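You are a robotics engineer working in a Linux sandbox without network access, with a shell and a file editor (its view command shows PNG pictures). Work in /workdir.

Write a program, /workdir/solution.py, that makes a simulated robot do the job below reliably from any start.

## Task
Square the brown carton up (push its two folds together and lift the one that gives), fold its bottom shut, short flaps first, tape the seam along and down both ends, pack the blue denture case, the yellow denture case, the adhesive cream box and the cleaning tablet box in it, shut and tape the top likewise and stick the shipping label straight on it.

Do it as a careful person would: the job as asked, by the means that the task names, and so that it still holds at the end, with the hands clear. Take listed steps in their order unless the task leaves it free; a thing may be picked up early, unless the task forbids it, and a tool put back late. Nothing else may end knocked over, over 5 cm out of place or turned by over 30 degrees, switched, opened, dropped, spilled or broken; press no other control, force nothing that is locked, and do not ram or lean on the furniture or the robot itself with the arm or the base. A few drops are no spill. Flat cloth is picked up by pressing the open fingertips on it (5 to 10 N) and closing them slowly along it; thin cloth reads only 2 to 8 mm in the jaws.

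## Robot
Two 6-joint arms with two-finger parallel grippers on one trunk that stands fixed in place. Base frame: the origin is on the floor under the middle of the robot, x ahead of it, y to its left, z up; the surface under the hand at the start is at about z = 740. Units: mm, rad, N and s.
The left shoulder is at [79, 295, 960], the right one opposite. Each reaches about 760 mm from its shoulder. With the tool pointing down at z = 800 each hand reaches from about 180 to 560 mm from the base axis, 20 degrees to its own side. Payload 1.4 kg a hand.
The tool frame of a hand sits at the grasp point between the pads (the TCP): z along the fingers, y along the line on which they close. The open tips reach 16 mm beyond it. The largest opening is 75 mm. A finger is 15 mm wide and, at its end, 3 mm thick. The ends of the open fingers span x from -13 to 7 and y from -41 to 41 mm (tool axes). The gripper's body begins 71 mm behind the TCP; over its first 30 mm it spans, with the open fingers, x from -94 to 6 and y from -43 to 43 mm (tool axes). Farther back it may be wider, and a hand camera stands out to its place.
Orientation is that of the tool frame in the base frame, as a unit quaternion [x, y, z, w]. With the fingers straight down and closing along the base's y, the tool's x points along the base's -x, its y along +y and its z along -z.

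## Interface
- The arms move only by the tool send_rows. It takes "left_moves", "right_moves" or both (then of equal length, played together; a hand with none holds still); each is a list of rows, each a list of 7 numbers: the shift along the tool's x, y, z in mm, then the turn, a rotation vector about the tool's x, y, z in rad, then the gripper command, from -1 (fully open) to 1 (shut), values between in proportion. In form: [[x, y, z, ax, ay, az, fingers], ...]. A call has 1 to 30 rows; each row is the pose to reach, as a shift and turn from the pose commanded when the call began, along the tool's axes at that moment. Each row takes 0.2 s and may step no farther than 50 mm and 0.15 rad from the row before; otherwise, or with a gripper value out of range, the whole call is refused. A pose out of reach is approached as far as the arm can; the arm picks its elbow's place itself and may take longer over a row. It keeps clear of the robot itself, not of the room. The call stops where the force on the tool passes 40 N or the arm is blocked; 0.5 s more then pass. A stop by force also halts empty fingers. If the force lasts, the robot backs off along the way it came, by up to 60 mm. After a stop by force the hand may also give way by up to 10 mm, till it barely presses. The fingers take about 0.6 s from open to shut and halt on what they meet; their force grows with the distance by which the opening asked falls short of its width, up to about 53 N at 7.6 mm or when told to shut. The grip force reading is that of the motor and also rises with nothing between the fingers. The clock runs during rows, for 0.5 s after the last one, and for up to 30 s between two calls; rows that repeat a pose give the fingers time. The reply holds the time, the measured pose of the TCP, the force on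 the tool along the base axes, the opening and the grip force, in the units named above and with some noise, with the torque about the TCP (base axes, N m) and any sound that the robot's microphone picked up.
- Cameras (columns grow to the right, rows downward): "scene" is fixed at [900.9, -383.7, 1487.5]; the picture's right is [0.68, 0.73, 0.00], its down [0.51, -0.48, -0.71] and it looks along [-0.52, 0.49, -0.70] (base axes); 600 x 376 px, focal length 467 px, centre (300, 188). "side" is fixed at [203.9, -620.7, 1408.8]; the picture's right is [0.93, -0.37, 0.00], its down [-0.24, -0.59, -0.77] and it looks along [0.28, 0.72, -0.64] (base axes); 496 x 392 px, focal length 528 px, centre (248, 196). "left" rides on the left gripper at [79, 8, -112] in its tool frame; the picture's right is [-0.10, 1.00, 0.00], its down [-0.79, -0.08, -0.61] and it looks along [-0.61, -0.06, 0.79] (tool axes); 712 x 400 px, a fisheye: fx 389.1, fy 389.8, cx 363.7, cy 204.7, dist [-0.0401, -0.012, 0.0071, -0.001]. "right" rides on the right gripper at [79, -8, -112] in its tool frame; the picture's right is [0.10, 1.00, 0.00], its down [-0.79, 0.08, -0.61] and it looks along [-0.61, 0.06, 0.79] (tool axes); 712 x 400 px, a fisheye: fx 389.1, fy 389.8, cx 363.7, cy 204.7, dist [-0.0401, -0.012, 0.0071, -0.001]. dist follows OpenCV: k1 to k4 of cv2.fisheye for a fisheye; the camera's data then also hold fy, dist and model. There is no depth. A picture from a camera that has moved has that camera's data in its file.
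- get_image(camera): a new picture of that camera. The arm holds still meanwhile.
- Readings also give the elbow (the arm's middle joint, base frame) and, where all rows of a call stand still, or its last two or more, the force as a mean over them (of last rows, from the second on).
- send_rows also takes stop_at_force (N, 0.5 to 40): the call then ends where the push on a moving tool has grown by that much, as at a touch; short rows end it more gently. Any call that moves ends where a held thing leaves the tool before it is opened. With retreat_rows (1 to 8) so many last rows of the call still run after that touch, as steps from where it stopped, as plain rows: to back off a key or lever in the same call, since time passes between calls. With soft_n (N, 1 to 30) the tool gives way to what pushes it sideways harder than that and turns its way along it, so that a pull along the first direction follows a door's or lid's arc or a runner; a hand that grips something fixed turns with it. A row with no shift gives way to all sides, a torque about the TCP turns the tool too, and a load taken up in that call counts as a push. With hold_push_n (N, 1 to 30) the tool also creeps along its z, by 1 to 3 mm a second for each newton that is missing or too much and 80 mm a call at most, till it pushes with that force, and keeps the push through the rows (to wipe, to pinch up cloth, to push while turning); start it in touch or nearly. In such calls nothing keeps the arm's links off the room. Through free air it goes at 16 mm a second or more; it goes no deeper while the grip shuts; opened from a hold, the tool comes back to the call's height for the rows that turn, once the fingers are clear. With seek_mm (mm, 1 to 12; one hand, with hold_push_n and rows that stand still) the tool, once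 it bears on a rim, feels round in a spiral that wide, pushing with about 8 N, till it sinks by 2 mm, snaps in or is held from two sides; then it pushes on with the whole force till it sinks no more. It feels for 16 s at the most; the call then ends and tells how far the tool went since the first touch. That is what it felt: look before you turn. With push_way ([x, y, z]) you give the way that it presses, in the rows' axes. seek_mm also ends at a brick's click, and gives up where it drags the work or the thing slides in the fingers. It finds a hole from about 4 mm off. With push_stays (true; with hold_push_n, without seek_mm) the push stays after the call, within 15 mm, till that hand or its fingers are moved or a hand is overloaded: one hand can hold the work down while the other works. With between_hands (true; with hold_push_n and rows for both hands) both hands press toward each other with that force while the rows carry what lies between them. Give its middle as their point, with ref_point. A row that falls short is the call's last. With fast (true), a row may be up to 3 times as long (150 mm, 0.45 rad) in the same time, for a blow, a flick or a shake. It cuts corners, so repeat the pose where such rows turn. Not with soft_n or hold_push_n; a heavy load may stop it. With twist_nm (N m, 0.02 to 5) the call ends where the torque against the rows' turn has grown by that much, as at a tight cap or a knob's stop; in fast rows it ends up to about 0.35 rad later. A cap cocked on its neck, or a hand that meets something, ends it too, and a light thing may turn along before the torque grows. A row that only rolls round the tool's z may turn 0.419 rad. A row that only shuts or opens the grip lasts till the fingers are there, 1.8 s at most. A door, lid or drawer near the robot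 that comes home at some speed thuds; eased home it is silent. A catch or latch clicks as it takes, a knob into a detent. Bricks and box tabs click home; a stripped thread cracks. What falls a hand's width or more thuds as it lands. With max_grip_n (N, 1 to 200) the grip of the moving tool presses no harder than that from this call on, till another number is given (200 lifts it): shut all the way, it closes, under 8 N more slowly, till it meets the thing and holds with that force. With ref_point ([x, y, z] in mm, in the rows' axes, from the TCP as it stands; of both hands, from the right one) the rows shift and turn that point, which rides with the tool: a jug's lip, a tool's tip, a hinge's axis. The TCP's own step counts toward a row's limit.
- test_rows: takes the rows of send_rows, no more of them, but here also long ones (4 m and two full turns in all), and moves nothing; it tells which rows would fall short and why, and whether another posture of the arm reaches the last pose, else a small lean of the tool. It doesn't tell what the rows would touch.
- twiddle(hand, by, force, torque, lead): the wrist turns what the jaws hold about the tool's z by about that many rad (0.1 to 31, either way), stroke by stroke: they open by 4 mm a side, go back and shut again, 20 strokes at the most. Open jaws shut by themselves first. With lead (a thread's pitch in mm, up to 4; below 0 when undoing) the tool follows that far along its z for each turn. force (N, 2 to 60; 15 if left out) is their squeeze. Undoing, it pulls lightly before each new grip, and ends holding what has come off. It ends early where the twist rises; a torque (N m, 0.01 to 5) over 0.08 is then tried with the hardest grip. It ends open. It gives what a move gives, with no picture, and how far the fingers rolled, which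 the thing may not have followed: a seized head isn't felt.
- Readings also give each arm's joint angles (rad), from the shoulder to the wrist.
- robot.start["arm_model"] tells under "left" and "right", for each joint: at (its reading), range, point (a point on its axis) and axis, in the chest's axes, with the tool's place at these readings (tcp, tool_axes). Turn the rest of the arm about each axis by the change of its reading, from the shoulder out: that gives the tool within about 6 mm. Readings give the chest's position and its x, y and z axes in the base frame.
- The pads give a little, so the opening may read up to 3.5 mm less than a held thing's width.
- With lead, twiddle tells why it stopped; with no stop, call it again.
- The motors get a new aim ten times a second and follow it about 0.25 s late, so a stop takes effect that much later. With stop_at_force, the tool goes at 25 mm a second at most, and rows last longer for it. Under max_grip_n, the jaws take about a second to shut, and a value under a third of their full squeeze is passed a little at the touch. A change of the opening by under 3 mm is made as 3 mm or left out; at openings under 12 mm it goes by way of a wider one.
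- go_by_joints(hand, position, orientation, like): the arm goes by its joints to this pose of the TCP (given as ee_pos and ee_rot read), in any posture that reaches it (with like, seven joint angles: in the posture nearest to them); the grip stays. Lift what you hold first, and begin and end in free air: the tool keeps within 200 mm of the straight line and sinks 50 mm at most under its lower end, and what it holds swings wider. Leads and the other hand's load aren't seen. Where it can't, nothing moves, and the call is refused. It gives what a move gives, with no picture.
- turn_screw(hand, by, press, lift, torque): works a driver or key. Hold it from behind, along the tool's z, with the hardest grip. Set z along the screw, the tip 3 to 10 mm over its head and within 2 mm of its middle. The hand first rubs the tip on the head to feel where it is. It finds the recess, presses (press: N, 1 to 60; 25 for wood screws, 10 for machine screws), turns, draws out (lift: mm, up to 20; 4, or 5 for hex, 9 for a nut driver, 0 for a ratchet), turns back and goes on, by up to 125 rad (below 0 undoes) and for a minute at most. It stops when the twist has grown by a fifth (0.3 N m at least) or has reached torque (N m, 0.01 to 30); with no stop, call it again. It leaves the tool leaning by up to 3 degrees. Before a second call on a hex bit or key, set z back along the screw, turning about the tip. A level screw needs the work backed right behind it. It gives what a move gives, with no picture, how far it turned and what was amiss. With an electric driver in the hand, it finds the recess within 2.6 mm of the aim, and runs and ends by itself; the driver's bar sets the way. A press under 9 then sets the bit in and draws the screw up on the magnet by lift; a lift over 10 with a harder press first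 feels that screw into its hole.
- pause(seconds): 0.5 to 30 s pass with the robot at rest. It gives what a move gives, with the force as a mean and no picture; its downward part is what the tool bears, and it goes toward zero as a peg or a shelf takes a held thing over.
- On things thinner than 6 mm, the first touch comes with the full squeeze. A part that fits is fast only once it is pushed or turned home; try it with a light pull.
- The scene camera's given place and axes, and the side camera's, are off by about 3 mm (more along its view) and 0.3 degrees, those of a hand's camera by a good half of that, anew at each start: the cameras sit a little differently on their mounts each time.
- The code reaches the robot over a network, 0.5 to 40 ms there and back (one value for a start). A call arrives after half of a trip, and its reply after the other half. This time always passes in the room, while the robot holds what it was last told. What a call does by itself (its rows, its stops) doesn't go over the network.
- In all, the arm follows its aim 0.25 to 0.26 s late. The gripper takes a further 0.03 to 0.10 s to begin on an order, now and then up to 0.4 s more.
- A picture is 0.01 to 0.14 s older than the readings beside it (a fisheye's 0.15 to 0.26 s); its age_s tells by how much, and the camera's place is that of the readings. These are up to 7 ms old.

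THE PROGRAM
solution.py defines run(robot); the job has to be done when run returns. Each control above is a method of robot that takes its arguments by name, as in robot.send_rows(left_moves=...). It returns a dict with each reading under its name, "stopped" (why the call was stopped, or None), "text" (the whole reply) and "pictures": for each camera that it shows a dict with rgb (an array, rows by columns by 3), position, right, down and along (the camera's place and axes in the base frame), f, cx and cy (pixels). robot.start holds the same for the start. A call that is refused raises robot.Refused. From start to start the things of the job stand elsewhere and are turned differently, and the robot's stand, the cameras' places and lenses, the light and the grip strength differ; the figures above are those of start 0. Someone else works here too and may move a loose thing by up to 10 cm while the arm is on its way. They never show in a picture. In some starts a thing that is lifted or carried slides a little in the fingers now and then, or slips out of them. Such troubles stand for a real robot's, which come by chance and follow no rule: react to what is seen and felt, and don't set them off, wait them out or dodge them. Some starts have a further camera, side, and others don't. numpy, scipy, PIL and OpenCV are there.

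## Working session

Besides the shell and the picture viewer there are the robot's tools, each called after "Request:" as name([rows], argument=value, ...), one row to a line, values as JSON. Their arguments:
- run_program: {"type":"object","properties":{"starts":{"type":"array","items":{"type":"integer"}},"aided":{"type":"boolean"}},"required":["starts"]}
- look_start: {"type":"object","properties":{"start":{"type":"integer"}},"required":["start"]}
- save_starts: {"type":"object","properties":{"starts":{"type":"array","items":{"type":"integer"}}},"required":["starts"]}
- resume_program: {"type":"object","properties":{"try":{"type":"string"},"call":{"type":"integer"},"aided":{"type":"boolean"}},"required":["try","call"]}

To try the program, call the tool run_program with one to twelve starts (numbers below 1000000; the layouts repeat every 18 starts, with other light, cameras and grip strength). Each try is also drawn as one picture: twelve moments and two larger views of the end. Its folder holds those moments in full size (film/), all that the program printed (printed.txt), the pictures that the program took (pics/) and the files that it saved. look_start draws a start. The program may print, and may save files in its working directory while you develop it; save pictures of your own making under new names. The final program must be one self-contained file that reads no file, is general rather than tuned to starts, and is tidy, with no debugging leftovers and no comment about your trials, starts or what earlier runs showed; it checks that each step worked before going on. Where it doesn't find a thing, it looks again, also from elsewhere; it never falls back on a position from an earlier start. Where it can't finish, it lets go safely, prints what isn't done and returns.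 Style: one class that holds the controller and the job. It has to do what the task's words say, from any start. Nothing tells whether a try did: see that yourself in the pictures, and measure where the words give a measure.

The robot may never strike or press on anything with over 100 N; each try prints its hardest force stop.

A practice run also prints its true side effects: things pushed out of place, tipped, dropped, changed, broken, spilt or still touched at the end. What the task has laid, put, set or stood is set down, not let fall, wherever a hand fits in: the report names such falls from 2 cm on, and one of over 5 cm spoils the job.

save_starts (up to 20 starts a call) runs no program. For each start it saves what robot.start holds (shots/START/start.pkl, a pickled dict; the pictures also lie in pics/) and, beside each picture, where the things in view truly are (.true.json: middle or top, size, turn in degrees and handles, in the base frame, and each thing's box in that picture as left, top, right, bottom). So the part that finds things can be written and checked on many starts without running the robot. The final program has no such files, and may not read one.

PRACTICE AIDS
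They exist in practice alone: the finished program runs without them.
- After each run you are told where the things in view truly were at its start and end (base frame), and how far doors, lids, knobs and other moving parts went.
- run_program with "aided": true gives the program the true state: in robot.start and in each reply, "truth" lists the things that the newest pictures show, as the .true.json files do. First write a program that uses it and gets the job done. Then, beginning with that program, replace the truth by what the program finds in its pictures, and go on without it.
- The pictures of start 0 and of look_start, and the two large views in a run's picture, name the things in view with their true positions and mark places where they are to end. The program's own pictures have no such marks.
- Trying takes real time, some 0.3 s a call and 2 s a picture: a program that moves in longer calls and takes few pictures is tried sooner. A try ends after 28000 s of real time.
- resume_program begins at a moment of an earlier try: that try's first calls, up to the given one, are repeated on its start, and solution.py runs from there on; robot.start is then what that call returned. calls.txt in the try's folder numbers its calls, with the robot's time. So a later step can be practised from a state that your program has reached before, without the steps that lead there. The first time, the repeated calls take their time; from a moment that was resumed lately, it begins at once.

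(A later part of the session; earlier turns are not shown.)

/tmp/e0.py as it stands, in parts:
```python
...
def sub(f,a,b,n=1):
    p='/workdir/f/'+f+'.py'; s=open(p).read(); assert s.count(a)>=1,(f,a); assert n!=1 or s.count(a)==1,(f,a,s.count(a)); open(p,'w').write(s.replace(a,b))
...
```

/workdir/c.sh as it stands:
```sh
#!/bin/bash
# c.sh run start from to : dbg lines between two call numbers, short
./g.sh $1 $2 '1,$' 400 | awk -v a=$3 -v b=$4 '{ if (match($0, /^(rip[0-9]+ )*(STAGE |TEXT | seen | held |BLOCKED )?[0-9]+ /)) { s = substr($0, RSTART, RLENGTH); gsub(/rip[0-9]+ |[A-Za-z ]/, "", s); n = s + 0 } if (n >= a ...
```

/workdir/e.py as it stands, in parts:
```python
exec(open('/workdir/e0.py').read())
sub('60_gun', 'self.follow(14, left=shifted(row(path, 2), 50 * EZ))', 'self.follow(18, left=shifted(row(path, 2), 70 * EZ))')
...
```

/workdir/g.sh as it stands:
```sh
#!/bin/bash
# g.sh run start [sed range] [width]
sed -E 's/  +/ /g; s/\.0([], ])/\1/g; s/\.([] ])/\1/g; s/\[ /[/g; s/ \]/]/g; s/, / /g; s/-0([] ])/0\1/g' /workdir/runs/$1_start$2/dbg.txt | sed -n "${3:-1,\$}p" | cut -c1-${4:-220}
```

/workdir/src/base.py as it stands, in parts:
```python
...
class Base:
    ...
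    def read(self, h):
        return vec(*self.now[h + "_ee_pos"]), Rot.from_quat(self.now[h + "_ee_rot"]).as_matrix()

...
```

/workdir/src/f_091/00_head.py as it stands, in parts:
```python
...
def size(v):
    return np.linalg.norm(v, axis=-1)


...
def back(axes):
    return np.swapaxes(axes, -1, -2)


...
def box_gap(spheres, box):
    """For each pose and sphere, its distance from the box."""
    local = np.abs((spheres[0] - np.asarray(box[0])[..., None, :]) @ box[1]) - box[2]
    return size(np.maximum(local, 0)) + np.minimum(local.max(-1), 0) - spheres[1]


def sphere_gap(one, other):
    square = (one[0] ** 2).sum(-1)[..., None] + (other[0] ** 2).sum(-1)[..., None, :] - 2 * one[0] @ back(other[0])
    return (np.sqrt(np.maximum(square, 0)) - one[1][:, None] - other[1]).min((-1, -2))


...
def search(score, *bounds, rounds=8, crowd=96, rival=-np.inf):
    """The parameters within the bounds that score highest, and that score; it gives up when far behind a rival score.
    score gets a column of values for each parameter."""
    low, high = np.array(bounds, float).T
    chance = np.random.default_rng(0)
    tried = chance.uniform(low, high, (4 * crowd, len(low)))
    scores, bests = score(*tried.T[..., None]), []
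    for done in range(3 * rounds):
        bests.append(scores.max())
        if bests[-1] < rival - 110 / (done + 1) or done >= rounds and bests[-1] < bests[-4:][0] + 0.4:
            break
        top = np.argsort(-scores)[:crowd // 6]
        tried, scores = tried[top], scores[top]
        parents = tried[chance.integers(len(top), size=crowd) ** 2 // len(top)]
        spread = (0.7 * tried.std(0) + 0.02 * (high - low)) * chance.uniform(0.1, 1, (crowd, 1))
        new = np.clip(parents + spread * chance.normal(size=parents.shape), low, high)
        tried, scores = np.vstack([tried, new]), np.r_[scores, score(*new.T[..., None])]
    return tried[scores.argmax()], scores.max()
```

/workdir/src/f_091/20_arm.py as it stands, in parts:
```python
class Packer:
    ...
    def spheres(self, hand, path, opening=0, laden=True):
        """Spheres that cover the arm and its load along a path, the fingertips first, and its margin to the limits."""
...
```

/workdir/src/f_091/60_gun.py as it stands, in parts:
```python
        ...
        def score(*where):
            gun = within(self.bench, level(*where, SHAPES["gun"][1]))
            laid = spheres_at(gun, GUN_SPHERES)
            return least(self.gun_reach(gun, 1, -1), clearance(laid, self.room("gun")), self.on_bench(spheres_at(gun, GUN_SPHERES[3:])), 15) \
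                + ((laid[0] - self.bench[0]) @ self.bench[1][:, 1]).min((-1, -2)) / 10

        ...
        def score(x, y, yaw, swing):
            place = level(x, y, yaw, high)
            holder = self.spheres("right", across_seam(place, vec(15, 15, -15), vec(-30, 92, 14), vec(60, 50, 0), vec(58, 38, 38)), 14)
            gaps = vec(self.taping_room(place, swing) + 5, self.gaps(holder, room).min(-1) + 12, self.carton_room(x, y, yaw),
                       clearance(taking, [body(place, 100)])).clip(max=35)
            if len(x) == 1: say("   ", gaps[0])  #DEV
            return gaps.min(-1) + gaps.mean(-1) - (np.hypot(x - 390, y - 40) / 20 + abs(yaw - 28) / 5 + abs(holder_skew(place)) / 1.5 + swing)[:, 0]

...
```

```bash
cd /workdir && cat f/60_gun.py f/70_pack.py f/80_label.py f/85_job.py
```

```text
    # The tape gun

    def gun_reach(self, gun, *facings):
        """How much room the left hand has to take the gun those ways round."""
        grips = joined(*(withdrawn(within(gun, gun_grip(facing)), vec(0, 70)) for facing in facings))
        return self.gaps(self.spheres("left", grips, 55), self.room("gun"), table=TABLE - 20).min(-1)

    def take_gun(self, facing):
        def plan():
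            if self.gun_reach(self.at["gun"], facing) < -18:
                raise RuntimeError("the tape gun is out of reach")
            return "left", 55, withdrawn(within(self.at["gun"], gun_grip(facing)), vec(70, 30, 0))

        for _ in range(4):
            _, path = self.approach("gun", plan)
            self.follow(15, left=row(path, [0, 1]))
            self.move(5, left=row(path, 2))
            self.show("at gun", "l", self.at["gun"])  #DEV
            self.jaws("left", 0)
            self.hold("left", "gun", shifted(inverse(gun_grip(facing)), (self.pose("left")[0] - self.goal["left"][0]) * EZ))
            self.follow(18, left=shifted(row(path, 2), 70 * EZ))
            if self.grips("left"):
                return
            self.hold("left", None)
            self.move(left=row(path, 0))
            self.seek("gun")
        raise RuntimeError("the tape gun can't be taken")

    def check_gun(self, views):
        """Sees with the hand's own camera how far the gun has slid in the jaws, and with the other's how its roller has swung.
        Tells whether it sits well enough for taping."""
        def seat(slid, sunk, swung):
            return within((vec(slid, 0, sunk), turn(EY, swung)), self.seat["left"])

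        def seen(name, *off):
            return shape(name, within(self.pose("left"), seat(*off)))

        if not self.grips("left"):
            raise RuntimeError("the tape gun has left the jaws")
        own, other = ([{**view, "clear": view["clear nearby"]}] for view in views[:2])
        (slid, *_), quality = self.fit("gun", lambda *off: seen("gun", *off), (0, 0, 0), (12, 6, 12), own, [])
        slid *= quality > FAINT
        first = quality  #DEV
        fits = (self.fit("tape", lambda swung: seen("tape", slid, 0, swung), [guess], [span], other, []) for guess, span in ((0, 7), (-19, 12)))
        swung = next((found[0] for found, quality in fits if quality > GLIMPSED), 0)
        if abs(swung) < 6:
            self.hold("left", "gun", seat(slid, 0, swung))
        g, t = within(self.pose("left"), self.seat["left"]), TRUTH.get("red tape gun")  #DEV
        e0, e1 = ((vec(*t["centre"]) - g[0]) @ g[1], (vec(*t["handles"][0]) - g[0]) @ g[1]) if t else (EX, -EX)  #DEV
        say("  held", self.calls, slid, "q%d" % (100 * first), swung, "true x", e0[0] - 2.4, "roller", e0[2] + (e0[2] - e1[2]) * 142 / (e0[0] - e1[0]))  #DEV
        return abs(swung) < 6

    def ready_gun(self):
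        """Lays the gun where the left hand can take it the other way round, as it must for taping."""
        def score(*where):
            gun = within(self.bench, level(*where, SHAPES["gun"][1]))
            laid = spheres_at(gun, GUN_SPHERES)
            return least(self.gun_reach(gun, 1, -1), clearance(laid, self.room("gun")), self.on_bench(spheres_at(gun, GUN_SPHERES[3:])), 15) \
                + ((laid[0] - self.bench[0]) @ self.bench[1][:, 1]).min((-1, -2)) / 10

        if self.gun_home is None or self.gun_reach(self.at["gun"], 1) < -4:
            where, best = search(score, (-110, 80), (150, 340), (-90, -10))
            self.stage("gun rest %s %d" % (where, best))  #DEV
            self.take_gun(-1)
            self.gun_home = self.gun_home or self.at["gun"]
            self.lay("left", within(self.bench, level(*where, SHAPES["gun"][1])))

    def return_gun(self):
        self.stage("return gun")  #DEV
        self.take_gun(-1)
        self.lay("left", self.gun_home)
        self.seek("gun")
        if apart(self.at["gun"], self.gun_home) > 25:
            raise RuntimeError("the tape gun isn't back in its place")

    def taping_room(self, carton, swing):
        """How much room the gun and the left arm have along the seam."""
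        gun, room = gun_on(carton, *np.vstack(list(SEAM.values())).T[:3], swing), self.room("carton")
        return least(self.gaps(self.spheres("left", within(gun, gun_grip(1)), laden=False), room).min(-1), clearance(spheres_at(gun, GUN_SPHERES), room))

    def taping_place(self):
        """A place for the carton, at which the left hand can draw the gun over it and the right hand can hold it."""
        room, high = self.room("carton"), self.at["carton"][0][2]
        taking = all_of(self.spheres("left", joined(*(within(self.at["gun"], gun_grip(facing)) for facing in (1, -1))), 55, False))

        def score(x, y, yaw, swing):
            place = level(x, y, yaw, high)
            holder = self.spheres("right", across_seam(place, vec(15, 15, -15), vec(-30, 92, 14), vec(60, 50, 0), vec(58, 38, 38)), 14)
            gaps = vec(self.taping_room(place, swing) + 5, self.gaps(holder, room).min(-1) + 12, self.carton_room(x, y, yaw),
                       clearance(taking, [body(place, 100)])).clip(max=35)
            if len(x) == 1: say("   ", gaps[0])  #DEV
            return gaps.min(-1) + gaps.mean(-1) - (np.hypot(x - 390, y - 40) / 20 + abs(yaw - 28) / 5 + abs(holder_skew(place)) / 1.5 + swing)[:, 0]

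        where, best = search(score, (300, 500), (-120, 260), (0, 45), (0, 12), crowd=48, rounds=12)
        say("station", where, best); score(*where[:, None, None])  #DEV
        return level(*where[:3], high)

    def tape(self):
        """Draws the gun up the near end, along the seam and down the far end, and tips it there to cut.
        Tells how often the tape was heard to run on each of the three."""
        def gun(*where):
            swings = np.arange(13)
            swing = np.argmax(least(self.taping_room(self.at["carton"], swings[:, None]), 10) - swings / 2)
            self.swing = swing  #DEV
            return self.holding("left", gun_on(self.at["carton"], *where, swing))

        def roll(part):
            self.heard = ""
            for *where, along, up in SEAM[part]:
                self.press("left", self.at["carton"][1] @ vec(along, 0, up), within(self.seat["left"], (ROLLER, EYE))[0])
                self.follow(12 if along or up else 25, left=gun(*where))
                self.show("tape", "l", self.at["carton"])  #DEV
                if self.behind("left") > 40 or not self.grips("left"):
                    raise RuntimeError("the tape gun doesn't go along the seam")
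            sounds.append(self.heard.replace("heard: ", "").replace("rip", "r").replace("snap", "S")); say("swing", self.swing) if self.swing and "end" in part else 0  #DEV
            return self.heard.count("rip")

        def bring():
            for _ in range(4):
                self.travel("left", gun(*SEAM["near end"][0][:3]))
                self.settle(*HANDS, rounds=1)
                views = self.look()
                if self.check_gun(views):
                    return self.spot_carton(views[1:])
                self.stage("REGRIP")  #DEV
                self.lay("left", self.at["gun"])
                self.take_gun(1)
            raise RuntimeError("the tape gun droops in the jaws")

        sounds = []  #DEV
        near = top = 0
        for spare in 2, 1, 0:
            bring()
            near += roll("near end")
            felt = within(inverse(self.at["carton"]), (self.point("left", self.push["left"][1]), EYE))[0][0] - SEAM["near end"][-1][0]
            self.put_carton(within(self.at["carton"], (np.clip(felt, 0, 12) * EX, EYE)))
            top += roll("near top")
            if top > 1 and near >= spare:
                break
            self.relax("left")
            self.move(left=gun(vec(-40, -40, -135), vec(64, 85, 85), 85))
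        else:
            raise RuntimeError("the tape doesn't stick")
        self.lift_off()
        top += roll("top")
        self.move(right=across_seam(self.at["carton"], -15, vec(100, 14), vec(50, 25)))
        self.follow(12, right=across_seam(self.at["carton"], -15, 14, 3))
        self.press("right", -11 * EZ, HEEL)
        self.settle("right", rounds=1)
        self.spot_carton(self.look("right", *self.offset))
        far = roll("far end") + roll("cut")
        self.relax("left")
        self.move(left=gun(vec(114, 150, 150), vec(12, 12, 90), 58))
        self.lift_off()
        say("TAPED", " / ".join(sounds))  #DEV
        return vec(near, top, far)

    def close_end(self):
        """Shuts and tapes the upper end; goes over it again while tape is missing and more still sticks."""
        laid = 0
        for _ in range(3):
            self.ready_gun()
            self.shut_end()
            self.stage("take gun")  #DEV
            self.take_gun(1)
            self.stage("tape")  #DEV
            more = self.tape()
            laid += more
            self.lay("left", self.at["gun"])
            self.seek("carton")
            if self.upper.min() > 70 and all(laid >= ((2, 10, 2) if more.any() else (1, 7, 1))):
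                return self.put_carton(self.at["carton"], np.full(4, 90))
        raise RuntimeError("the tape doesn't hold")

    # Packing

    def plan_taking(self, name, room, freedom, rest, *bounds):
        """The best way to pick a box up and to do the rest. freedom limits how far the jaws are off its middle, lean, tilt and twist.
        Gives the room to spare, the hand, its opening and its path, and what rest gives besides its own room and its liking."""
        box, plans = within(self.at[name], HULLS[name][0]), []
        half, wide = box[2], min(75, 2 * box[2][1] + 14 + freedom[3])
        for hand, facing, flip in itertools.product(HANDS, (0, 180), (0, 180)):
            def plan(along, lean, tilt, twist, *way):
                grip = tool_at(vec(along, 0, half[2] - 12 - abs(tilt) * half[1] / 90), turn(EY, lean) @ frame(-EZ, EY))
                path = within((box[0], box[1] @ turn(EZ, facing + twist) @ turn(EX, tilt)), grip)
                path = shifted(withdrawn(path, vec(60, 14, 0, 20)), times(vec(0, 0, 0, 45), EZ))
                arm = self.spheres(hand, path, wide)
                own = least(self.gaps(arm, room, table=TABLE - 5).min(-1) - 3, 3 * box_gap(arm, box)[:, 1:3].min((-1, -2)) - 9, 12)
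                spare, liking, *more = rest(hand, arm, grip, flip, tilt, *way)
                return own + spare + liking - (abs(along) / 8 + abs(lean) / 20 + abs(tilt) / 4 + abs(twist) / 6)[:, 0], least(own, spare), path, *more

            if size((box[0] - vec(60, 300 * SIDE[hand], 0))[:2]) < 760:
                rival = max([-10] + [other[0] for other in plans])
                way, best = search(lambda *way: plan(*way)[0], *((-most, most) for most in freedom), *bounds, crowd=64, rounds=16, rival=rival)
                _, (spare,), *paths = plan(*way[:, None, None])
                plans.append((best, spare, hand, wide, *((places[0], axes[0]) for places, axes in map(rows, paths))))
                if getattr(self, "loud", 0): say("    ", hand, facing, flip, way.round(), best, spare)  #DEV
        if not plans:
            raise RuntimeError(f"the {name} is out of reach")
        return max(plans, key=lambda plan: plan[0])[1:]

    def setting_room(self, hand, name, grip, laid, boxes):
        """The room to spare for a box that goes along a path, and for the hand that holds it."""
        arm = self.spheres(hand, within(laid, grip), GOODS[name][1] + 8)
        return least(3 * self.gaps(arm, boxes, table=TABLE - 5).min(-1) - 3, clearance(outline(laid, GOODS[name] / 2, 2), boxes) + 4, 12)

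    def plan_packing(self, name):
        carton, (*slot, yaw, play), half, out = self.at["carton"], SLOTS[name], GOODS[name] / 2, np.linspace(0, 1, 6)
        boxes = self.room(name, "carton") + walls(carton)

        def rest(hand, arm, grip, flip, slant, tilt, pitch, slide, *entry):
            axes = turn(EZ, yaw + flip) @ spin(vec(tilt * (1 - out / 2), pitch, 0))
            low = np.maximum(apply(np.abs(axes), half)[..., 2] + 2, half[2] + (16 if slot[2] < -40 else 8))
            places = times(1 - out, vec(*slot) + times(slide, turn(EZ, yaw)[:, 0])) + times(out, vec(*entry, 135))
            laid = within(carton, (places + times(low, EZ), axes))
            return self.setting_room(hand, name, grip, laid, boxes), 0, within(laid, grip), laid

        return self.plan_taking(name, self.room(name), (15, 45, 6, 12), rest, (-27, 27), (-10, 10), (-play, play), (-50, 50), (-30, 30))

    def plan_fetching(self, name):
        """A way to set a box down where a hand can take it from straight above."""
        room, half = self.room(name), GOODS[name] / 2

        def rest(hand, arm, grip, flip, tilt, u, v, yaw):
            laid = resting(within(self.bench, (vec(u, v, vec(2, 60)), EYE))[0], turn(EZ, yaw + flip) @ turn(EX, tilt / 2), half)
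            above = np.max([self.gaps(self.spheres(either, (laid[0][:, :1], leaning(0, 0, yaw + vec(0, 180))), 75), room, table=0) for either in HANDS], (0, 2))
            spare = least(self.setting_room(hand, name, grip, laid, [grown(box, 12) for box in room]), self.on_bench(outline(laid, half, 2)))
            return spare, least(above, 25), within(laid, grip), laid

        return self.plan_taking(name, room, LOOSE_GRIP, rest, (-120, 150), (-340, 300), (-110, 110))

    def packing_place(self, name):
        """A place for the open carton between the arms, which leaves a hand room to take that box and lets it reach in."""
        *slot, twist, _ = SLOTS[name]

        def rest(hand, arm, grip, flip, tilt, x, y, yaw):
            place, axes = level(x, y, yaw, self.at["carton"][0][2]), turn(EZ, twist + flip)
            laid = within(place, (slot + times(vec(30, 165), EZ), axes @ turn(EX, np.clip(slot @ axes[:, 1], -22, 22))))
            reach = self.spheres(hand, within(laid, (grip[0], frame(-EZ, EY))))[2].min(-1).clip(-20, 10)
            spare = least(self.carton_room(x, y, yaw), clearance(arm, [grown(body(place, 118), vec(0, 18, 0))]), 20)
            return spare, reach - 10 - (np.hypot(x - 340, y - 50) / 15 + abs(yaw - 39) / 4 + apart(place, self.at["carton"]) / 15)[:, 0], place

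        return row(self.plan_taking(name, self.room(name, "carton"), LOOSE_GRIP, rest, (290, 480), (-160, 300), (10, 70))[-1], 0)

    def plan_box(self, name, needed):
        """The way into the carton if it has the needed room, else perhaps one to a better place; and which of them it is.
        The carton is moved first where that helps."""
        spare, *plan = self.plan_packing(name)
        say("plan", name, plan[0], spare)  #DEV
        if spare < 5:
            self.bring_carton(self.packing_place(name))
            self.open_wide()
            spare, *plan = self.plan_packing(name)
            say("plan", name, plan[0], spare)  #DEV
        if spare < needed:
            easier, *other = self.plan_fetching(name)
            say("fetch", other[0], easier)  #DEV
            if easier > max(spare + 2, -16):
                return *other, False
        if spare < -12:
            raise RuntimeError(f"there is no room to take the {name}")
        return *plan, True

    def carry(self, name, needed):
        """Takes a box into the carton, or to a better place. Tells whether it was let go in the carton."""
        hand, taking, setting, laid, packing = self.approach(name, lambda: self.plan_box(name, needed))
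        upper = np.arange(len(setting[0]) // 2, len(setting[0]))
        self.make_way(hand, row(setting, [-1, 0]))
        self.follow(20, **{hand: withdrawn(row(taking, 2), vec(55, 22))})
        self.move(5, **{hand: row(taking, 2)})
        for near in 0, 5, 8:
            self.settle(hand, rounds=int(self.behind(hand) > near))
        self.show("at " + name, hand[0], self.at[name])  #DEV
        if self.behind(hand) > 12 or not GOODS[name][2] - 6 < self.jaws(hand, 0, max_grip_n=12) < GOODS[name][1] + 12:
            say("MISSED", self.now[hand + "_opening"])  #DEV
            self.jaws(hand, 75, max_grip_n=200)
            self.move(**{hand: row(taking, 0)})
            return False
        say("width", self.now[hand + "_opening"])  #DEV
        self.hold(hand, name, within(inverse(row(setting, 0)), row(laid, 0)))
        self.move(8, **{hand: row(taking, 3)})
        if self.grips(hand):
            self.travel(hand, row(setting, -1))
        arrived = self.grips(hand)
        if arrived:
            self.settle(hand, rounds=1)
            if not (self.follow(30, **{hand: row(setting, upper[::-1])}) and self.move(9, **{hand: row(setting, 0)}) and self.behind(hand) < 22 - 2 * needed):
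                self.move(12, **{hand: row(setting, upper)})
                raise RuntimeError(f"the {name} doesn't go down")
            self.show("down", hand[0], self.at["carton"])  #DEV
            self.peek(hand); say("     item", (EVER[name]["centre"] - row(laid, 0)[0]) @ self.at["carton"][1], EVER[name]["tilt"])  #DEV
            self.at[name] = level(*placing(row(laid, 0)), TABLE + SHAPES[name][1])
            self.jaws(hand, GOODS[name][1] + (8 if packing else 16))
            self.move(12, **{hand: setting})
        self.hold(hand, None)
        self.jaws(hand, GOODS[name][1] + 16, max_grip_n=200)
        return arrived and packing

    def spot_inside(self, name, views):
        """Where a box best shows in the carton, in the carton's axes, and how well."""
        x, y, under, yaw, _ = SLOTS[name]

        def pose(*place):
            return level(*place, under + SHAPES[name][1])

        place, quality = self.fit(name, lambda *place: shape(name, within(self.at["carton"], pose(*place))), (x, y, yaw), (45, 35, 40), views, walls(self.at["carton"]))
        say("     in", place, "q%d" % (100 * quality))  #DEV
        return pose(*place), quality

    def pack(self):
        """The easiest of the three lower boxes goes in first; the last box lies on them."""
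        self.open_wide()
        demands = {name: [-12, -12, -6, -3, 0, 3] for name in GOODS}
        while waiting := [name for name in GOODS if name not in self.load]:
            name = waiting[0] if len(waiting) < 3 else max(waiting[:-1], key=lambda name: self.plan_packing(name)[0])
            if not demands[name]:
                raise RuntimeError(f"the {name} can't be taken")
            self.stage(name)  #DEV
            packed = self.carry(name, demands[name].pop())
            pose, quality = self.spot_inside(name, self.seek("carton"))
            if packed or quality > SEEN:
                self.load[name], self.things[name] = pose, []
            else:
                self.seek(name)
            say("  inside", *(((EVER[n]["centre"] - self.at["carton"][0]) @ self.at["carton"][1]).round() for n in self.load), [round(EVER[n]["tilt"]) for n in self.load])  #DEV

    # The label

    def plan_labelling(self, spot):
        """The right hand's ways to take the label by its free end and to lay it on the spot."""
        label, room = self.at["label"], self.room("label", "carton")

        def taking(pitch, yaw, side):
            lifts = vec(80, 0, 0, 0, 25, 110) + sin(pitch) * vec(0, 0, 0, 21, 21, 0)
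            return label_grip(shifted(label, times(lifts, EZ)), pitch + vec(15, 0, 0, 0, 15, 15), yaw, side, vec(30, 45, 0, -2, -5, -30))

        def laying(pitch, yaw, side):
            return label_grip(shifted(spot, times(vec(120, 70, 25, 8, 8), EZ)), pitch, yaw, side, vec(-70, -45, -8, 0, 50))

        def score(low, steep, *way):
            arm = self.spheres("right", taking(low, *way), 24)
            return least(self.gaps(arm, self.room("label")).min(-1), self.gaps(self.spheres("right", laying(steep, *way)), room).min(-1), 20) \
                - (low / 5 + abs(steep - 35) / 5 + abs(way[0]) / 6)[:, 0]

        (low, steep, *way), best = search(score, (0, 45), (30, 50), (-50, 50), (-1, 1))
        say("label", vec(low, steep, *way), best)  #DEV
        return "right", 24, taking(low, *way), laying(steep, *way)

    def label_at(self, pose, views):
        """How far from that pose the label is shifted and turned, and how well it shows there."""
        found = self.fit("label", lambda *off: shape("label", within(pose, level(*off, 0))), (0, 0, 0), (20, 20, 12), views, [])  #DEV
        say("   label at", found[0], "q%d" % (100 * found[1]))  #DEV
        return self.fit("label", lambda *off: shape("label", within(pose, level(*off, 0))), (0, 0, 0), (20, 20, 12), views, [])

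    def lay_label(self, spot):
        """The right hand peels the label off and lays it on the spot, and lets go once the left has pressed its far end on."""
        _, path, laying = self.approach("label", lambda: self.plan_labelling(spot))
        self.move(right=row(path, 1))
        self.settle("right")
        for _ in range(3):
            self.follow(12, right=row(path, [2, 3]))
            if self.jaws("right", 0) < 1.2:
                break
            self.jaws("right", 24)
            path = shifted(path, -7 * self.at["label"][1][:, 0])
            self.move(right=row(path, 2))
        self.lab("gripped", self.at["label"])  #DEV
        self.move(6, right=row(path, [4, 5]))
        self.lab("peeled", self.at["label"])  #DEV
        self.make_way("right", laying)
        self.travel("right", row(laying, 0))
        self.settle("right")
        if self.label_at(self.at["label"], self.look("left", *self.offset))[1] > SEEN:
            raise RuntimeError("the label stays on its feeder")
        self.follow(15, right=row(laying, [1, 2, 3]))
        self.lab("laid", spot)  #DEV
        self.load["label"], self.things["label"] = within(inverse(self.at["carton"]), spot), self.things["label"][:1]
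        self.dab(spot, 48, 24)
        self.jaws("right", 10)
        self.move(5, right=row(laying, 4))
        self.lab("let go", spot)  #DEV
        self.move(right=withdrawn(self.goal["right"], 60))
        self.watch("right", spot[0], self.spheres("left", shifted(self.goal["left"], times(vec(0, -75), spot[1][:, 0]))))

    def dab(self, spot, *places):
        """The left fingertips press the label on, to both sides of those places along it."""
        room, still = self.room("carton"), [self.standing("right")]
        points = vec(np.repeat(places, 2), np.resize((19, -19, -19, 19), 2 * len(places)), 0)

        def touching(*lean):
            return within(spot, tool_at(points, leaning(*lean)))

        def score(*lean):
            return least(self.gaps(self.spheres("left", touching(*lean)), room, still).min(-1), 25) - np.hypot(*lean[:2])[:, 0] / 3

        lean, best = search(score, (-22, 22), (-28, 28), (-180, 180), crowd=32)
        say("rub", lean, best)  #DEV
        path = touching(*lean)
        self.travel("left", shifted(row(path, 0), 25 * EZ), 0)
        for k in range(len(points)):
            self.follow(25, left=shifted(row(path, k), 15 * EZ))
            self.move(5, left=shifted(row(path, k), -EZ))
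            self.press("left", -6 * EZ)
            self.settle("left", rounds=1)
            self.show("dab", "l", spot)  #DEV
            self.relax("left")
            self.move(left=shifted(row(path, k), 15 * EZ))

    def stick_label(self):
        self.stage("label")  #DEV
        spot = within(self.at["carton"], (vec(0, 0, 50), EYE))
        if "label" in self.load:
            self.dab(spot, 48, 24)
        else:
            self.lay_label(spot)
        self.dab(spot, 0, -26, -49)
        views = self.seek("carton")
        (*_, askew), quality = self.label_at(within(self.at["carton"], self.load["label"]), views)
        self.lab("done", spot)  #DEV
        if quality < GLIMPSED or abs(askew) > 6:
            raise RuntimeError("the label isn't straight on the carton")

    # The job

    def let_go(self):
        """Puts back what the hands carry, and draws them off what they touch."""
        self.relax(*HANDS)
        for hand in sorted(HANDS, key=lambda hand: not self.held[hand]):
            with contextlib.suppress(RuntimeError, self.robot.Refused):
                self.give_way(hand, 25)
                if self.held[hand] and self.grips(hand):
                    self.lay(hand, self.at[self.held[hand]])
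                self.hold(hand, None)
                self.jaws(hand, max(self.opening[hand], 25), max_grip_n=200)
                if clearance(self.standing(hand), self.room()) < 20:
                    self.move(**{hand: shifted(withdrawn(self.goal[hand], vec(30, 70)), times(vec(4, 25), EZ))})

    def achieve(self, step):
        """Does a step of the job, after a trouble anew from what is seen; gives the first trouble if it can't be done."""
        troubles = []
        while len(troubles) < 4:
            try:
                if any(self.held.values()):
                    raise RuntimeError("a hand isn't free")
                if troubles and "carton" in self.at:
                    self.spot("gun", self.seek("carton"))
                return step()
            except Exception as trouble:
                if type(trouble) is not RuntimeError: import traceback; say("CRASH", traceback.format_exc())  #DEV
                self.stage("TROUBLE " + str(trouble)); self.peek()  #DEV
                troubles.append(trouble)
                self.let_go()
        return troubles[0]

    def work(self):
        steps = {"finding the things": self.get_bearings, "squaring the carton": self.square_up, "laying the tape gun ready": self.ready_gun,
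                 "standing the carton on end": self.stand_up,
                 "nothing": lambda: None,  #DEV
                 "shutting and taping its bottom": self.close_end, "turning it over": self.turn_over, "packing it": self.pack,
                 "shutting and taping its top": self.close_end, "sticking the label on": self.stick_label}
        steps = dict(list(steps.items())[FIRST:LAST])  #DEV
        for k, step in enumerate(steps.values()):
            if trouble := self.achieve(step):
                print(f"Not done, as {trouble}:", ", ".join(list(steps)[k:]))
                self.stage("FAILED " + str(trouble))  #DEV
                break
        if LAST < 11: return self.stage("END")  #DEV
        if self.gun_home and (trouble := self.achieve(self.return_gun)):
            print(f"Not done, as {trouble}: putting the tape gun back")
        self.stage("END")  #DEV
```

```bash
cd /workdir && cat f/dev0.py f/dev1.py x1.py r.sh dry.sh ds.sh t_dry.py t_w.py e0.py; cat t_pic.py
```

```text
import pickle
np.set_printoptions(precision=1, suppress=True, linewidth=200)
DBG = open("dbg.txt", "w")
EVER = {}
TRUTH, LOG, STATES = {}, [], open("states.pkl", "wb")


def say(*a):
    print(*[round(float(k), 1) if isinstance(k, (float, np.floating)) else k for k in a], file=DBG, flush=True)


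def true_frame(T):
    """Full pose from the truth: z toward the bottom flaps, and the shear."""
    shear = next((T[n]["now"] - 90 for n in ("left wall", "right wall") if n in T), 0)
    names = [n for w, s in (("left wall", "left"), ("brown carton", "front"), ("right wall", "right"), ("back wall", "back")) for n in (w, s + " bottom flap", s + " top flap")]
    ang = lambda k: [T[n]["now"] if n in T else 0 for n in names[k::3]]
    boxes = panels((np.zeros(3), EYE), shear, ang(1), ang(2))
    A, B = (np.array(v, float) for v in zip(*[(box[0], T[n]["centre"]) for n, box in zip(names, boxes) if n in T]))
    R = Rotation.align_vectors(B - B.mean(0), A - A.mean(0))[0].as_matrix()
    return (B.mean(0) - R @ A.mean(0), R), shear, vec(*ang(1)), vec(*ang(2)), size((A - A.mean(0)) @ R.T - B + B.mean(0)).max()


def carton_error(T, pose, shear, upper):
    true, s, up, low, bad = true_frame(T)
    if true[1][:, 2] @ pose[1][:, 2] < 0:
        true, s, up = (true[0], true[1] @ turn(EX, 180)), -s, low[[0, 3, 2, 1]]
    if true[1][:, 0] @ pose[1][:, 0] < 0:
        true, up = (true[0], true[1] @ turn(EZ, 180)), up[[2, 3, 0, 1]]
    return [true[0].round(), round(heading(true[1][:, 0])), "err", (pose[0] - true[0]).round(), spun(pose[1] @ true[1].T).round(), "shear", s, "%+d" % round(shear - s), "flaps", up.round(), (upper - up).round()] + ["STALE"] * int(bad > 6)

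    def noted(self, name, arguments):
        self.calls = getattr(self, "calls", 0) + 1
        pickle.dump((self.calls, pickle.dumps({"was": {k: v for k, v in self.now.items() if k not in ("pictures", "text")}, **{k: v for k, v in vars(self).items() if k not in ("robot", "now", "views", "was") and not callable(v)}})), STATES)
        STATES.flush()
        for t in self.now.get("truth") or []:
            old = EVER.get(t["name"])
            if old and size(vec(*t["centre"]) - old["centre"]) > 12 and "label" not in t["name"].split()[1:] and "door" not in t["name"] and not any(n and n in t["name"] for n in (*self.held.values(), *self.load)) \
                    and ("carton" not in t["name"] or min(size(self.reading(h)[0] - t["centre"]) for h in HANDS) > 230 and name != "get_image"):
                say("MOVED", self.calls, t["name"], vec(*t["centre"]) - old["centre"], round(t["yaw"] - old["yaw"]), [round(size(self.reading(h)[0] - old["centre"])) for h in HANDS])
            TRUTH[t["name"].replace("brown carton ", "")] = EVER[t["name"].replace("brown carton ", "")] = t
        extra = [l for l in self.now["text"].split("\n") if l and not l.startswith(("time", "left_", "right_", "chest", "left joints", "right joints", "stops so far", "hardest press"))]
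        if extra == ["heard: rip"]:
            print("rip%d" % self.calls, end=" ", file=DBG, flush=True)
        elif extra and name != "get_image":
            say("TEXT", self.calls, *extra)

    def show(self, tag="", hands="", ref=None):
        T = {t["name"].replace("brown carton ", ""): t for t in self.now.get("truth") or []}
        out = [self.calls, tag] + ["".join(w[0] for w in n.split()).replace("f", "F", n.startswith("front")) + "=%d" % t["now"] for n, t in sorted(T.items())
                                   if "now" in t and "door" not in n and "back wall" != n != "right wall" and abs(t["now"]) > 1.5]
        if "inside" in T:
            out += [T["inside"]["top"], "%d" % T["inside"]["yaw"]]
        elif ref is not None:
            out += [((vec(*T[n]["centre"]) - ref[0]) @ ref[1]).round() for n in ("back wall", "brown carton") if n in T][:1]
        if "brown carton" in T:
            out += ["t%d" % T["brown carton"]["tilt"]]
        for h in HANDS:
            if h[0] in hands:
                p, R = self.pose(h)
                spot = self.push[h][1]
                G = EYE if ref is None else ref[1]
                out += ["|" + h[0], ((self.point(h, spot) - (0 if ref is None else ref[0])) @ G).round() + 0, "e", ((self.point(h, spot) - within(self.goal[h], (spot, EYE))[0]) @ G).round() + 0,
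                        round(size(spun(R @ self.goal[h][1].T))), "F", (self.felt(h, spot) @ G).round() + 0]
        say(*out)

    def peek(self, *cameras):
        for camera in cameras or ("side", "scene"):
            if camera in self.robot.start["pictures"] or camera != "side" or True:
                try:
                    self.call("get_image", camera=camera)
                except self.robot.Refused:
                    pass

    def stage(self, text):
        say("STAGE", getattr(self, "calls", 0), "%ds" % self.now["time"], text)

    def restore(self):
        vars(self).update(pickle.loads(SAVED))

    def lab(self, tag, ref):
        self.peek("side", "right")
        t = TRUTH.get("shipping label")
        if t: say("   label", (vec(*t["centre"]) - ref[0]) @ ref[1], wrap(t["yaw"] - heading(ref[1][:, 0]), 90), {k: v for k, v in t.items() if k in ("tilt", "foot_top_z", "size")})
        self.show(tag, "r", ref)

    def keep(self, view):
        if type(self.robot).__name__ == "Fake": return
        with open("views.pkl", "ab") as f:
            pickle.dump({**{k: v for k, v in view.items() if k not in ("planes", "rgb", "clear", "clear nearby")}, "png": cv2.imencode(".png", view["rgb"])[1], "clear": cv2.imencode(".png", view["clear"])[1],
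                         "call": getattr(self, "calls", 0), "truth": self.now.get("truth")}, f)

    def judge(self, name, quality):
        T, out = TRUTH, []
        try:
            if name == "flat":
                f = T["front bottom flap"]; v = unit(vec(*f["axis"]) * (1, 1, 0)); u = np.cross(v, EZ); c = vec(*f["pivot"]) + 48 * u - 70 * v
                out = [placing(self.at["carton"]) - vec(*c[:2], heading(u))]
            elif name == "carton":
                out = carton_error(T, self.at["carton"], self.shear, self.upper)
            else:
                t = T[{"label": "shipping label", "gun": "red tape gun"}.get(name, name)]
                e = placing(self.at[name]) - vec(*t["centre"][:2], t["yaw"]); e[2] = wrap(e[2], 90); out = [e]
        except (KeyError, ValueError) as e:
            pass
        say("  seen", self.calls if hasattr(self, "calls") else 0, name[:6], "q%d" % (100 * quality), *out)

    def felt(self, hand, spot=TIP):
        q, w = self.angles(hand), np.array([0.35, 1.0, 0.8, 0.09, 0.1, 0.08])
        torque = STIFFNESS * self.lag(hand)
        torque = torque - self.torque(hand, q, self.weight[hand]) - friction(q, torque) * self.drag[hand]
        return np.linalg.lstsq(jacobian(hand, q, spot)[:, :3] / w[:, None], torque / w, rcond=None)[0]


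def run(robot):
    if "SAVED" in globals():
        b = Packer.__new__(Packer); b.restore(); b.robot, b.now = robot, {**b.was, **robot.start}
        if not hasattr(b, "held"):
            b.held, b.seat, b.load = {}, {}, {}
            for h in HANDS: b.hold(h, None)
    else:
        b = Packer(robot)
    b.work()
#!/bin/bash
# r.sh first last [run call] : dev build of the job's steps first..last-1
cd /workdir; ./m.sh x1.py $3 $4; echo "FIRST, LAST = $1, $2" >> solution.py
#!/bin/bash
# dry.sh first last layouts... : plans offline in a copy, output in dry/N.txt
cd /workdir; rm -rf /tmp/dry; mkdir -p /tmp/dry; cp solution.py lib.py fake.py t_dry.py bench.pkl /tmp/dry; ln -s /workdir/shots /tmp/dry/shots; cd /tmp/dry
a=$1; b=$2; shift; shift
echo $@ | tr ' ' '\n' | OMP_NUM_THREADS=1 OPENBLAS_NUM_THREADS=1 xargs -P ${P:-2} -I{} sh -c "nice python3 -c 'from t_dry import *; dry({}, $a, $b)' > /workdir/dry/{}.txt 2>&1"
#!/bin/bash
cd /workdir; for n in ${@:-$(seq 0 17)}; do echo -n "$n: "; python3 - $n <<'P'
import sys,re
out=[]; L=open('dry/%s.txt'%sys.argv[1]).read().split('\n'); h=[]; pair=[]
for l in L:
    w=l.split()
    if not w or w[:2]==['label','at']: continue
    if w[0]=='hoist': h.append(float(w[-1]))
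    elif w[0]=='pair':
        pair.append(float(w[-1]))
        if len(pair)%4==0 and min(pair[-2:])<4: out.append('pair%d:%d'%(len(pair)//4,min(pair[-2:])))
    elif w[0]=='set': out.append('C%s%d'%(w[-2][0],float(w[-1])))
    elif w[0] in('squaring','station','long','second','pinch','label','rub') and float(w[-1])<5: out.append(w[0]+':'+w[-1])
    elif w[0]=='plan': out.append(w[1][:2]+w[-2][0].upper()+':%d'%float(w[-1]))
    elif w[0]=='fetch': out.append('f%s:%d'%(w[1][0].upper(),float(w[-1])))
    elif w[0]=='travel': out.append('T%s%s'%(w[1][0],w[2])+re.sub(r'\.? +',',',l[l.index('['):]))
    elif 'TROUBLE' in l or 'Error' in l: out.append('!'+' '.join(w[4:] if 'TROUBLE' in l else w))
print('hoist:%d'%max(h+[-20]),*out, '' if 'return gun' in ' '.join(L) else 'UNFINISHED')
P
done
"""Plans the whole job on true layouts, with an ideal robot and perfect sight."""
from lib import *
import time
def ideal(s):
    b = layout(s); r = b.robot
    b.spot = lambda name, v: b.put(name, b.at[name]) or True; b.look = lambda *a: [{'clear nearby': 0}] * 2; r.text = 'heard: rip'; b.noted = lambda *a: setattr(b, 'calls', 0)
    b.spot_carton = lambda v: True; b.fit = lambda name, model, guess, *a: (vec(*guess), 0.6); b.show = b.lab = b.peek = lambda *a: None
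    def square(h):
        flat = flat_under(*b.at['carton'][0][:2], heading(-b.at['carton'][1][:, 2])); _, place, slide, _ = b.plan_squaring(flat); b.shear = 0
        b.put_carton(lying(within(place, (-slide * EY, EYE)), 90))
    b.square = square; tape = b.tape; b.tape = lambda: tape() + 10
    for n in GOODS: S.EVER[n] = dict(centre=np.zeros(3), tilt=0)
    b.point = lambda hand, spot=TIP: within(b.goal[hand], (spot, EYE))[0]; b.behind = lambda h: 0; b.correct = lambda h: None; b.press = lambda *a: None
    return b
def dry(s, first=1, last=11):
    b = ideal(s)
    for k in range(first, min(last, 10)):
        pickle.dump({k: v for k, v in vars(b).items() if not callable(v)}, open('/workdir/dry/%d_%d.pkl' % (s, k), 'wb'))
        S.FIRST, S.LAST = k, k + 1 + (k == 9 and last > 10); b.work()
    return b
def moment(s, k):
    b = ideal(s); vars(b).update(pickle.load(open('/workdir/dry/%d_%d.pkl' % (s, k), 'rb'))); return b
def why(b, hand, path, opening, without=(), extra={}):
    sp = b.spheres(hand, path, opening); q = motor_angles(hand, rows(path), b.error[hand])[0]
    out = {'margin': (sp[2].min(), q[sp[2].argmin()].round()), 'table': ((sp[0][..., 2] - sp[1]).min() - TABLE, '')}
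    for n, bs in {**b.things, 'trunk': TRUNK, **extra}.items():
        if bs and n not in without:
            g = np.array([box_gap(sp, x) for x in bs]); k = np.unravel_index(g.argmin(), g.shape); out[n] = (g.min(), 'box %d row %d sph %d' % (k[0], k[-2], k[-1]))
    print(hand, *['%s %.1f %s;' % (n[:8], *v) for n, v in sorted(out.items(), key=lambda t: t[1][0])[:5]])
if __name__ == '__main__':
    for s in map(int, sys.argv[1:]):
        t = time.time(); print('start', s); b = dry(s); print(round(time.time() - t), 's real', round(b.robot.t), 's sim')
"""t_w.py run hand calls...: nearest things to the arm"""
from t_dry import *
St=states(sys.argv[1]); h=sys.argv[2]
for c in map(int,sys.argv[3:]):
    b=at(St,c); o=b.now[h+'_opening']; print(c,'other %d'%sphere_gap(b.spheres(h,b.pose(h),o),b.standing(OTHER[h]))[0],end=' '); why(b,h,b.pose(h),o)
import sys; sys.path.insert(0,'/workdir')
import re
def sub(f,a,b,n=1):
    p='/workdir/f/'+f+'.py'; s=open(p).read(); assert s.count(a)>=1,(f,a); assert n!=1 or s.count(a)==1,(f,a,s.count(a)); open(p,'w').write(s.replace(a,b))
def cut(f,a,b,new=''):
    p='/workdir/f/'+f+'.py'; s=open(p).read(); i=s.index(a); j=s.index(b,i) if b else len(s); open(p,'w').write(s[:i]+new+s[j:]); return s[i:j]
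"""t_pic.py cols scale run:call[:x0,y0,x1,y1] ... pictures by call number"""
import sys,glob,cv2,numpy as np
ims=[]
for a in sys.argv[3:]:
    run,n,*crop=a.split(':'); calls=[int(l.split()[0]) for l in open('runs/%s/calls.txt'%run) if 'get_image' in l]
    im=cv2.imread(sorted(glob.glob('runs/%s/pics/*.png'%run),key=lambda p:int(p.split('/')[-1].split('_')[0]))[calls.index(int(n))-len(calls)])
    if crop:
        x0,y0,x1,y1=map(int,crop[0].split(',')); im=cv2.resize(im[y0:y1,x0:x1],None,fx=400/(y1-y0),fy=400/(y1-y0),interpolation=cv2.INTER_CUBIC)
    ims.append(im)
cols=int(sys.argv[1]); h,w=max(i.shape[0] for i in ims),max(i.shape[1] for i in ims); out=np.zeros((h*-(-len(ims)//cols),w*cols,3),np.uint8)
for k,i in enumerate(ims): out[k//cols*h:k//cols*h+i.shape[0],k%cols*w:k%cols*w+i.shape[1]]=i
cv2.imwrite('v/a.png',cv2.resize(out,None,fx=float(sys.argv[2]),fy=float(sys.argv[2]),interpolation=cv2.INTER_AREA))
```

```bash
cd /workdir && cat > e1.py <<'E'
exec(open('/workdir/e0.py').read())
sub('00_head','''    local = np.abs((spheres[0] - np.asarray(box[0])[..., None, :]) @ box[1]) - box[2]
    return size(np.maximum(local, 0)) + np.minimum(local.max(-1), 0) - spheres[1]
''','''    x, y, z = np.moveaxis(abs((spheres[0] - np.asarray(box[0])[..., None, :]) @ box[1]) - box[2], -1, 0)
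    return np.sqrt(sum(np.maximum(out, 0) ** 2 for out in (x, y, z))) + np.maximum(np.maximum(x, y), z).clip(max=0) - spheres[1]
''')
sub('00_head','''    square = (one[0] ** 2).sum(-1)[..., None] + (other[0] ** 2).sum(-1)[..., None, :] - 2 * one[0] @ back(other[0])
    return (np.sqrt(np.maximum(square, 0)) - one[1][:, None] - other[1]).min((-1, -2))
''','''    here, there = np.float32(one[0]), np.float32(back(other[0]))
    square = -2 * here @ there + (here ** 2).sum(-1, keepdims=True) + (there ** 2).sum(-2, keepdims=True)
    return ((np.sqrt(abs(square)) - np.float32(other[1])).min(-1) - one[1]).min(-1)
''')
sub('00_head','''    scores, bests = score(*tried.T[..., None]), []
''','''    scores, bests = np.concatenate([score(*part.T[..., None]) for part in np.split(tried, 4)]), []
''')
E
python3 e1.py; ./r.sh 0 11; ls runs/091_start91; tail -3 runs/091_start91/printed.txt; cat lib.py | head -60; (time (/usr/bin/time -v python3 -c 'from t_dry import *; dry(1,1,11)' > dry/1.txt 2> dry/time.txt)); grep -i "maximum res" dry/time.txt; ./ds.sh 1
```

```text
calls.txt
dbg.txt
film
film.png
pics
printed.txt
solution.py
states.pkl
views.pkl
"""Loads the dev build for offline tests."""
import sys, subprocess, json
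import fake
import solution as S
from solution import *
S.DBG = sys.stdout
def packer(s=5):
    return Packer(fake.Fake(s))
def views(run):
    import glob, pickle
    f, out = open(glob.glob('runs/%s/views.pkl' % run)[0], 'rb'), []
    try:
        while True:
            v = pickle.load(f); v['rgb'] = cv2.imdecode(v.pop('png'), 1); v['clear'] = cv2.imdecode(v['clear'], 0)
            v['planes'] = cv2.split(sharpened(v['rgb'])); out.append(v)
            v['T'] = {t['name'].replace('brown carton ', ''): t for t in v.pop('truth') or []}
    except EOFError:
        return out
def draw(v, boxes=(), scale=1):
    im = cv2.resize((v['rgb'] * (0.55 + 0.45 * v['clear'][..., None]) + (1 - v['clear'][..., None]) * vec(0, 0, 50)).astype(np.uint8), None, fx=scale, fy=scale, interpolation=cv2.INTER_CUBIC)
    for box in boxes:
        C = within(box[:2], (CORNERS * box[2], EYE))[0]
        for i in range(8):
            for k in (1, 2, 4):
                if not i & k: cv2.polylines(im, [(((to_pixels(v, np.linspace(C[i], C[i | k], 9)) + .5) * scale - .5).clip(-3000, 3000) * 8).astype(np.int32)], False, (0, 255, 0), 1, cv2.LINE_AA, 3)
    return im
def states(run):
    import glob, pickle
    f, out = open(glob.glob('runs/%s*/states.pkl' % run)[0], 'rb'), {}
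    try:
        while True:
            n, s = pickle.load(f); out[n] = pickle.loads(s)
    except EOFError:
        return out
def truth(s):
    import glob
    T = {}
    for f in glob.glob('shots/%d/pics/*.true.json' % s):
        t = json.load(open(f))
        for x in (t if isinstance(t, list) else t['things']): T[x['name'].replace('brown carton ', '')] = x
    return T
def flat_of(T):
    f = T['front bottom flap']; v = vec(*f['axis']) * (1, 1, 0); v = unit(v); u = np.cross(v, EZ); c = vec(*f['pivot']) + 48 * u - 70 * v; c[2] = 740
    return c, turn(EZ, heading(u))
def layout(s):
    import pickle
    b = packer(s); T = truth(s); flat = flat_of(T); b.bench = pickle.load(open('bench.pkl', 'rb'))[s]
    for n in GOODS: b.put(n, (vec(*T[n]['centre']), turn(EZ, T[n]['yaw'])))
    L = T['shipping label']; R = turn(EZ, L['yaw']); d = R[:, 1] * np.sign(R[:, 1] @ flat[1][:, 0])
    b.put('label', (vec(*L['centre']), turn(EZ, heading(d))))
    g = T.get('red tape gun'); b.put('gun', (vec(*g['centre']), turn(EZ, g['yaw'])) if g else within(b.bench, (vec(45, 282, 29), turn(EZ, 5))))
    b.things.update({n: [within(b.bench, x)] for n, x in FURNITURE.items()})
    b.put_carton(lying(flat, 2))
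    return b
def shot(s):
    import pickle
    return pickle.load(open('shots/%d/start.pkl' % s, 'rb'))
def sheet(ims, cols, path='v/a.png', scale=1):
    h, w = max(i.shape[0] for i in ims), max(i.shape[1] for i in ims); out = np.zeros((h * -(-len(ims) // cols), w * cols, 3), np.uint8)
    for k, i in enumerate(ims): out[k // cols * h:k // cols * h + i.shape[0], k % cols * w:k % cols * w + i.shape[1]] = i
1: hoist:-20 UNFINISHED
real	0m0.001s
user	0m0.001s
sys	0m0.000s
```

```bash
cd /workdir && ./c.sh 091 122 1030 1200 220 | tail -60
```

```text
 seen 1044 carton q95 [407 38 789] 22 err [1 -3 2] [0 0 0] shear 0.4 -1 flaps [90 90 90 90] [0 2 -9 7]
STAGE 1044 1612s label
label [18.4 35 5.7 0.7] 15.3
 seen 1047 label q90 [7.3 -2.6 0.5]
 label [-4.9 4.2 6] -0.5 {'size': [76 114 0] 'tilt': 1 'foot_top_z': [815 828]}
1058 gripped [-153 196 -25] |r [-39 1 8] e [0 1 1] 1 F [-2 -1 1]
 label [11.8 0.3 83] -0.5 {'size': [76 114 0] 'tilt': 45 'foot_top_z': [860 936]}
1061 peeled [-153 196 -25] |r [-9 -3 111] e [2 -3 1] 0 F [-1 0 1]
 label at [52.3 7.4 -6.1] q0
 label [-2.5 3.2 10] -1.2 {'size': [76 114 0] 'tilt': 0 'foot_top_z': [840 862]}
1081 laid [1 -70 -51] |r [-40 0 13] e [1 0 5] 1 F [3 1 -2]
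rub [0 0 20] 25.0
1085 dab [1 -70 -51] |l [46 18 1] e [-2 -1 2] 0 F [0 0 -5]
1090 dab [1 -70 -51] |l [49 -21 0] e [1 -2 1] 0 F [0 0 -5]
1094 dab [1 -70 -51] |l [22 -19 0] e [-2 0 1] 0 F [1 0 -5]
1099 dab [1 -70 -51] |l [27 19 1] e [3 0 2] 0 F [-1 0 -6]
 label [-51.2 5.7 6] -0.2 {'size': [76 114 0] 'tilt': 6 'foot_top_z': [840 854]}
1104 let go [1 -70 -51] |r [-89 1 8] e [2 1 0] 0 F [-1 0 0]
rub [0 0 -32.4] 25.0
1110 dab [1 -70 -51] |l [1 19 -1] e [1 0 0] 0 F [0 0 -6]
1115 dab [1 -70 -51] |l [2 -20 0] e [2 -1 1] 0 F [-1 0 -6]
1120 dab [1 -70 -51] |l [-26 -18 0] e [0 1 1] 0 F [0 0 -5]
1125 dab [1 -70 -51] |l [-26 18 0] e [0 -1 1] 0 F [0 0 -6]
1129 dab [1 -70 -51] |l [-50 18 0] e [-1 -1 1] 1 F [0 0 -5]
1134 dab [1 -70 -51] |l [-49 -20 0] e [0 -1 1] 0 F [0 0 -5]
 seen 1142 carton q87 [407 38 789] 22 err [1 -2 2] [0 0 1] shear 0.4 -1 flaps [90 90 90 90] [0 3 0 3]
 label at [58.6 -18.3 -17.8] q0
 label [-125.6 -100.1 92] -29.2 {'size': [76 114 0] 'tilt': 60 'foot_top_z': [884 982]}
1144 done [1 -70 -51] |r [-119 -93 148] e [0 1 0] 1 F [0 -1 0]
STAGE 1144 1717s TROUBLE the label isn't straight on the carton
 seen 1155 carton q86 [407 38 789] 22 err [3 -2 2] [0 0 0] shear 0.4 +0 flaps [90 90 90 90] [0 3 0 7]
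 seen 1155 gun q94 [1.8 -4.8 1.1]
STAGE 1155 1724s label
rub [0 0 -161.6] 25.0
1159 dab [-1 -70 -51] |l [48 19 -1] e [0 0 0] 0 F [0 0 -6]
1164 dab [-1 -70 -51] |l [46 -21 0] e [-2 -2 1] 0 F [0 0 -7]
1168 dab [-1 -70 -51] |l [22 -19 0] e [-2 0 1] 0 F [1 0 -7]
1173 dab [-1 -70 -51] |l [24 18 -1] e [0 -1 0] 0 F [0 0 -6]
rub [0 0 -11.3] 25.0
1179 dab [-1 -70 -51] |l [1 19 -1] e [1 0 0] 0 F [0 0 -5]
1184 dab [-1 -70 -51] |l [0 -19 0] e [0 0 1] 0 F [0 0 -6]
1189 dab [-1 -70 -51] |l [-26 -20 0] e [0 -1 1] 0 F [0 0 -5]
1194 dab [-1 -70 -51] |l [-24 20 0] e [2 1 1] 1 F [-1 0 -5]
1198 dab [-1 -70 -51] |l [-48 19 -1] e [1 0 0] 0 F [0 0 -4]
```

```bash
cd /workdir && grep get_image runs/091_start122/calls.txt | awk '$1>1040 && $1<1146' | cut -c1-80; cat runs/091_start122/printed.txt | tail -30; grep -n "" runs/091_start122/calls.txt | sed -n 1100,1106p | cut -c1-300; (time python3 -c 'from t_dry import *; dry(1,1,11); import resource; print(resource.getrusage(0).ru_maxrss/1000, file=sys.stderr)' > dry/1.txt); ./ds.sh 1
```

```text
1041 1612.5 s get_image
1042 1612.5 s get_image
1043 1612.6 s get_image
1044 1612.6 s get_image
1047 1618.6 s get_image
1057 1627.3 s get_image
1058 1627.3 s get_image
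1060 1632.1 s get_image
1061 1632.1 s get_image
1067 1640.6 s get_image
1068 1640.6 s get_image
1069 1640.7 s get_image
1080 1648.1 s get_image
1081 1648.1 s get_image
1103 1672.0 s get_image
1104 1672.0 s get_image
1139 1717.1 s get_image
1140 1717.2 s get_image
1141 1717.2 s get_image
1142 1717.3 s get_image
1143 1717.9 s get_image
1144 1717.9 s get_image
1145 1717.9 s get_image
Not done, as the label isn't straight on the carton: sticking the label on
1100:1100 1668.0 s send_rows
1101:1101 1669.5 s send_rows
1102:1102 1672.0 s send_rows
1103:1103 1672.0 s get_image
1104:1104 1672.0 s get_image
1105:1105 1673.4 s send_rows
1106:1106 1680.7 s send_rows
1: hoist:17 Cr20 yeL:2 Cl25 yeL:2 fL:8 yeL:11 clR:-22 clR:-22 fR:2 clR:11 blL:-30 blL:-30 fL:7 blL:11 adR:12 Cl25 193.616

real	1m54.725s
user	1m50.059s
sys	0m3.490s
```

```bash
cd /workdir && python3 t_pic.py 2 1 091_start122:1058 091_start122:1061 091_start122:1081 091_start122:1104
```

```text
(no output)
```

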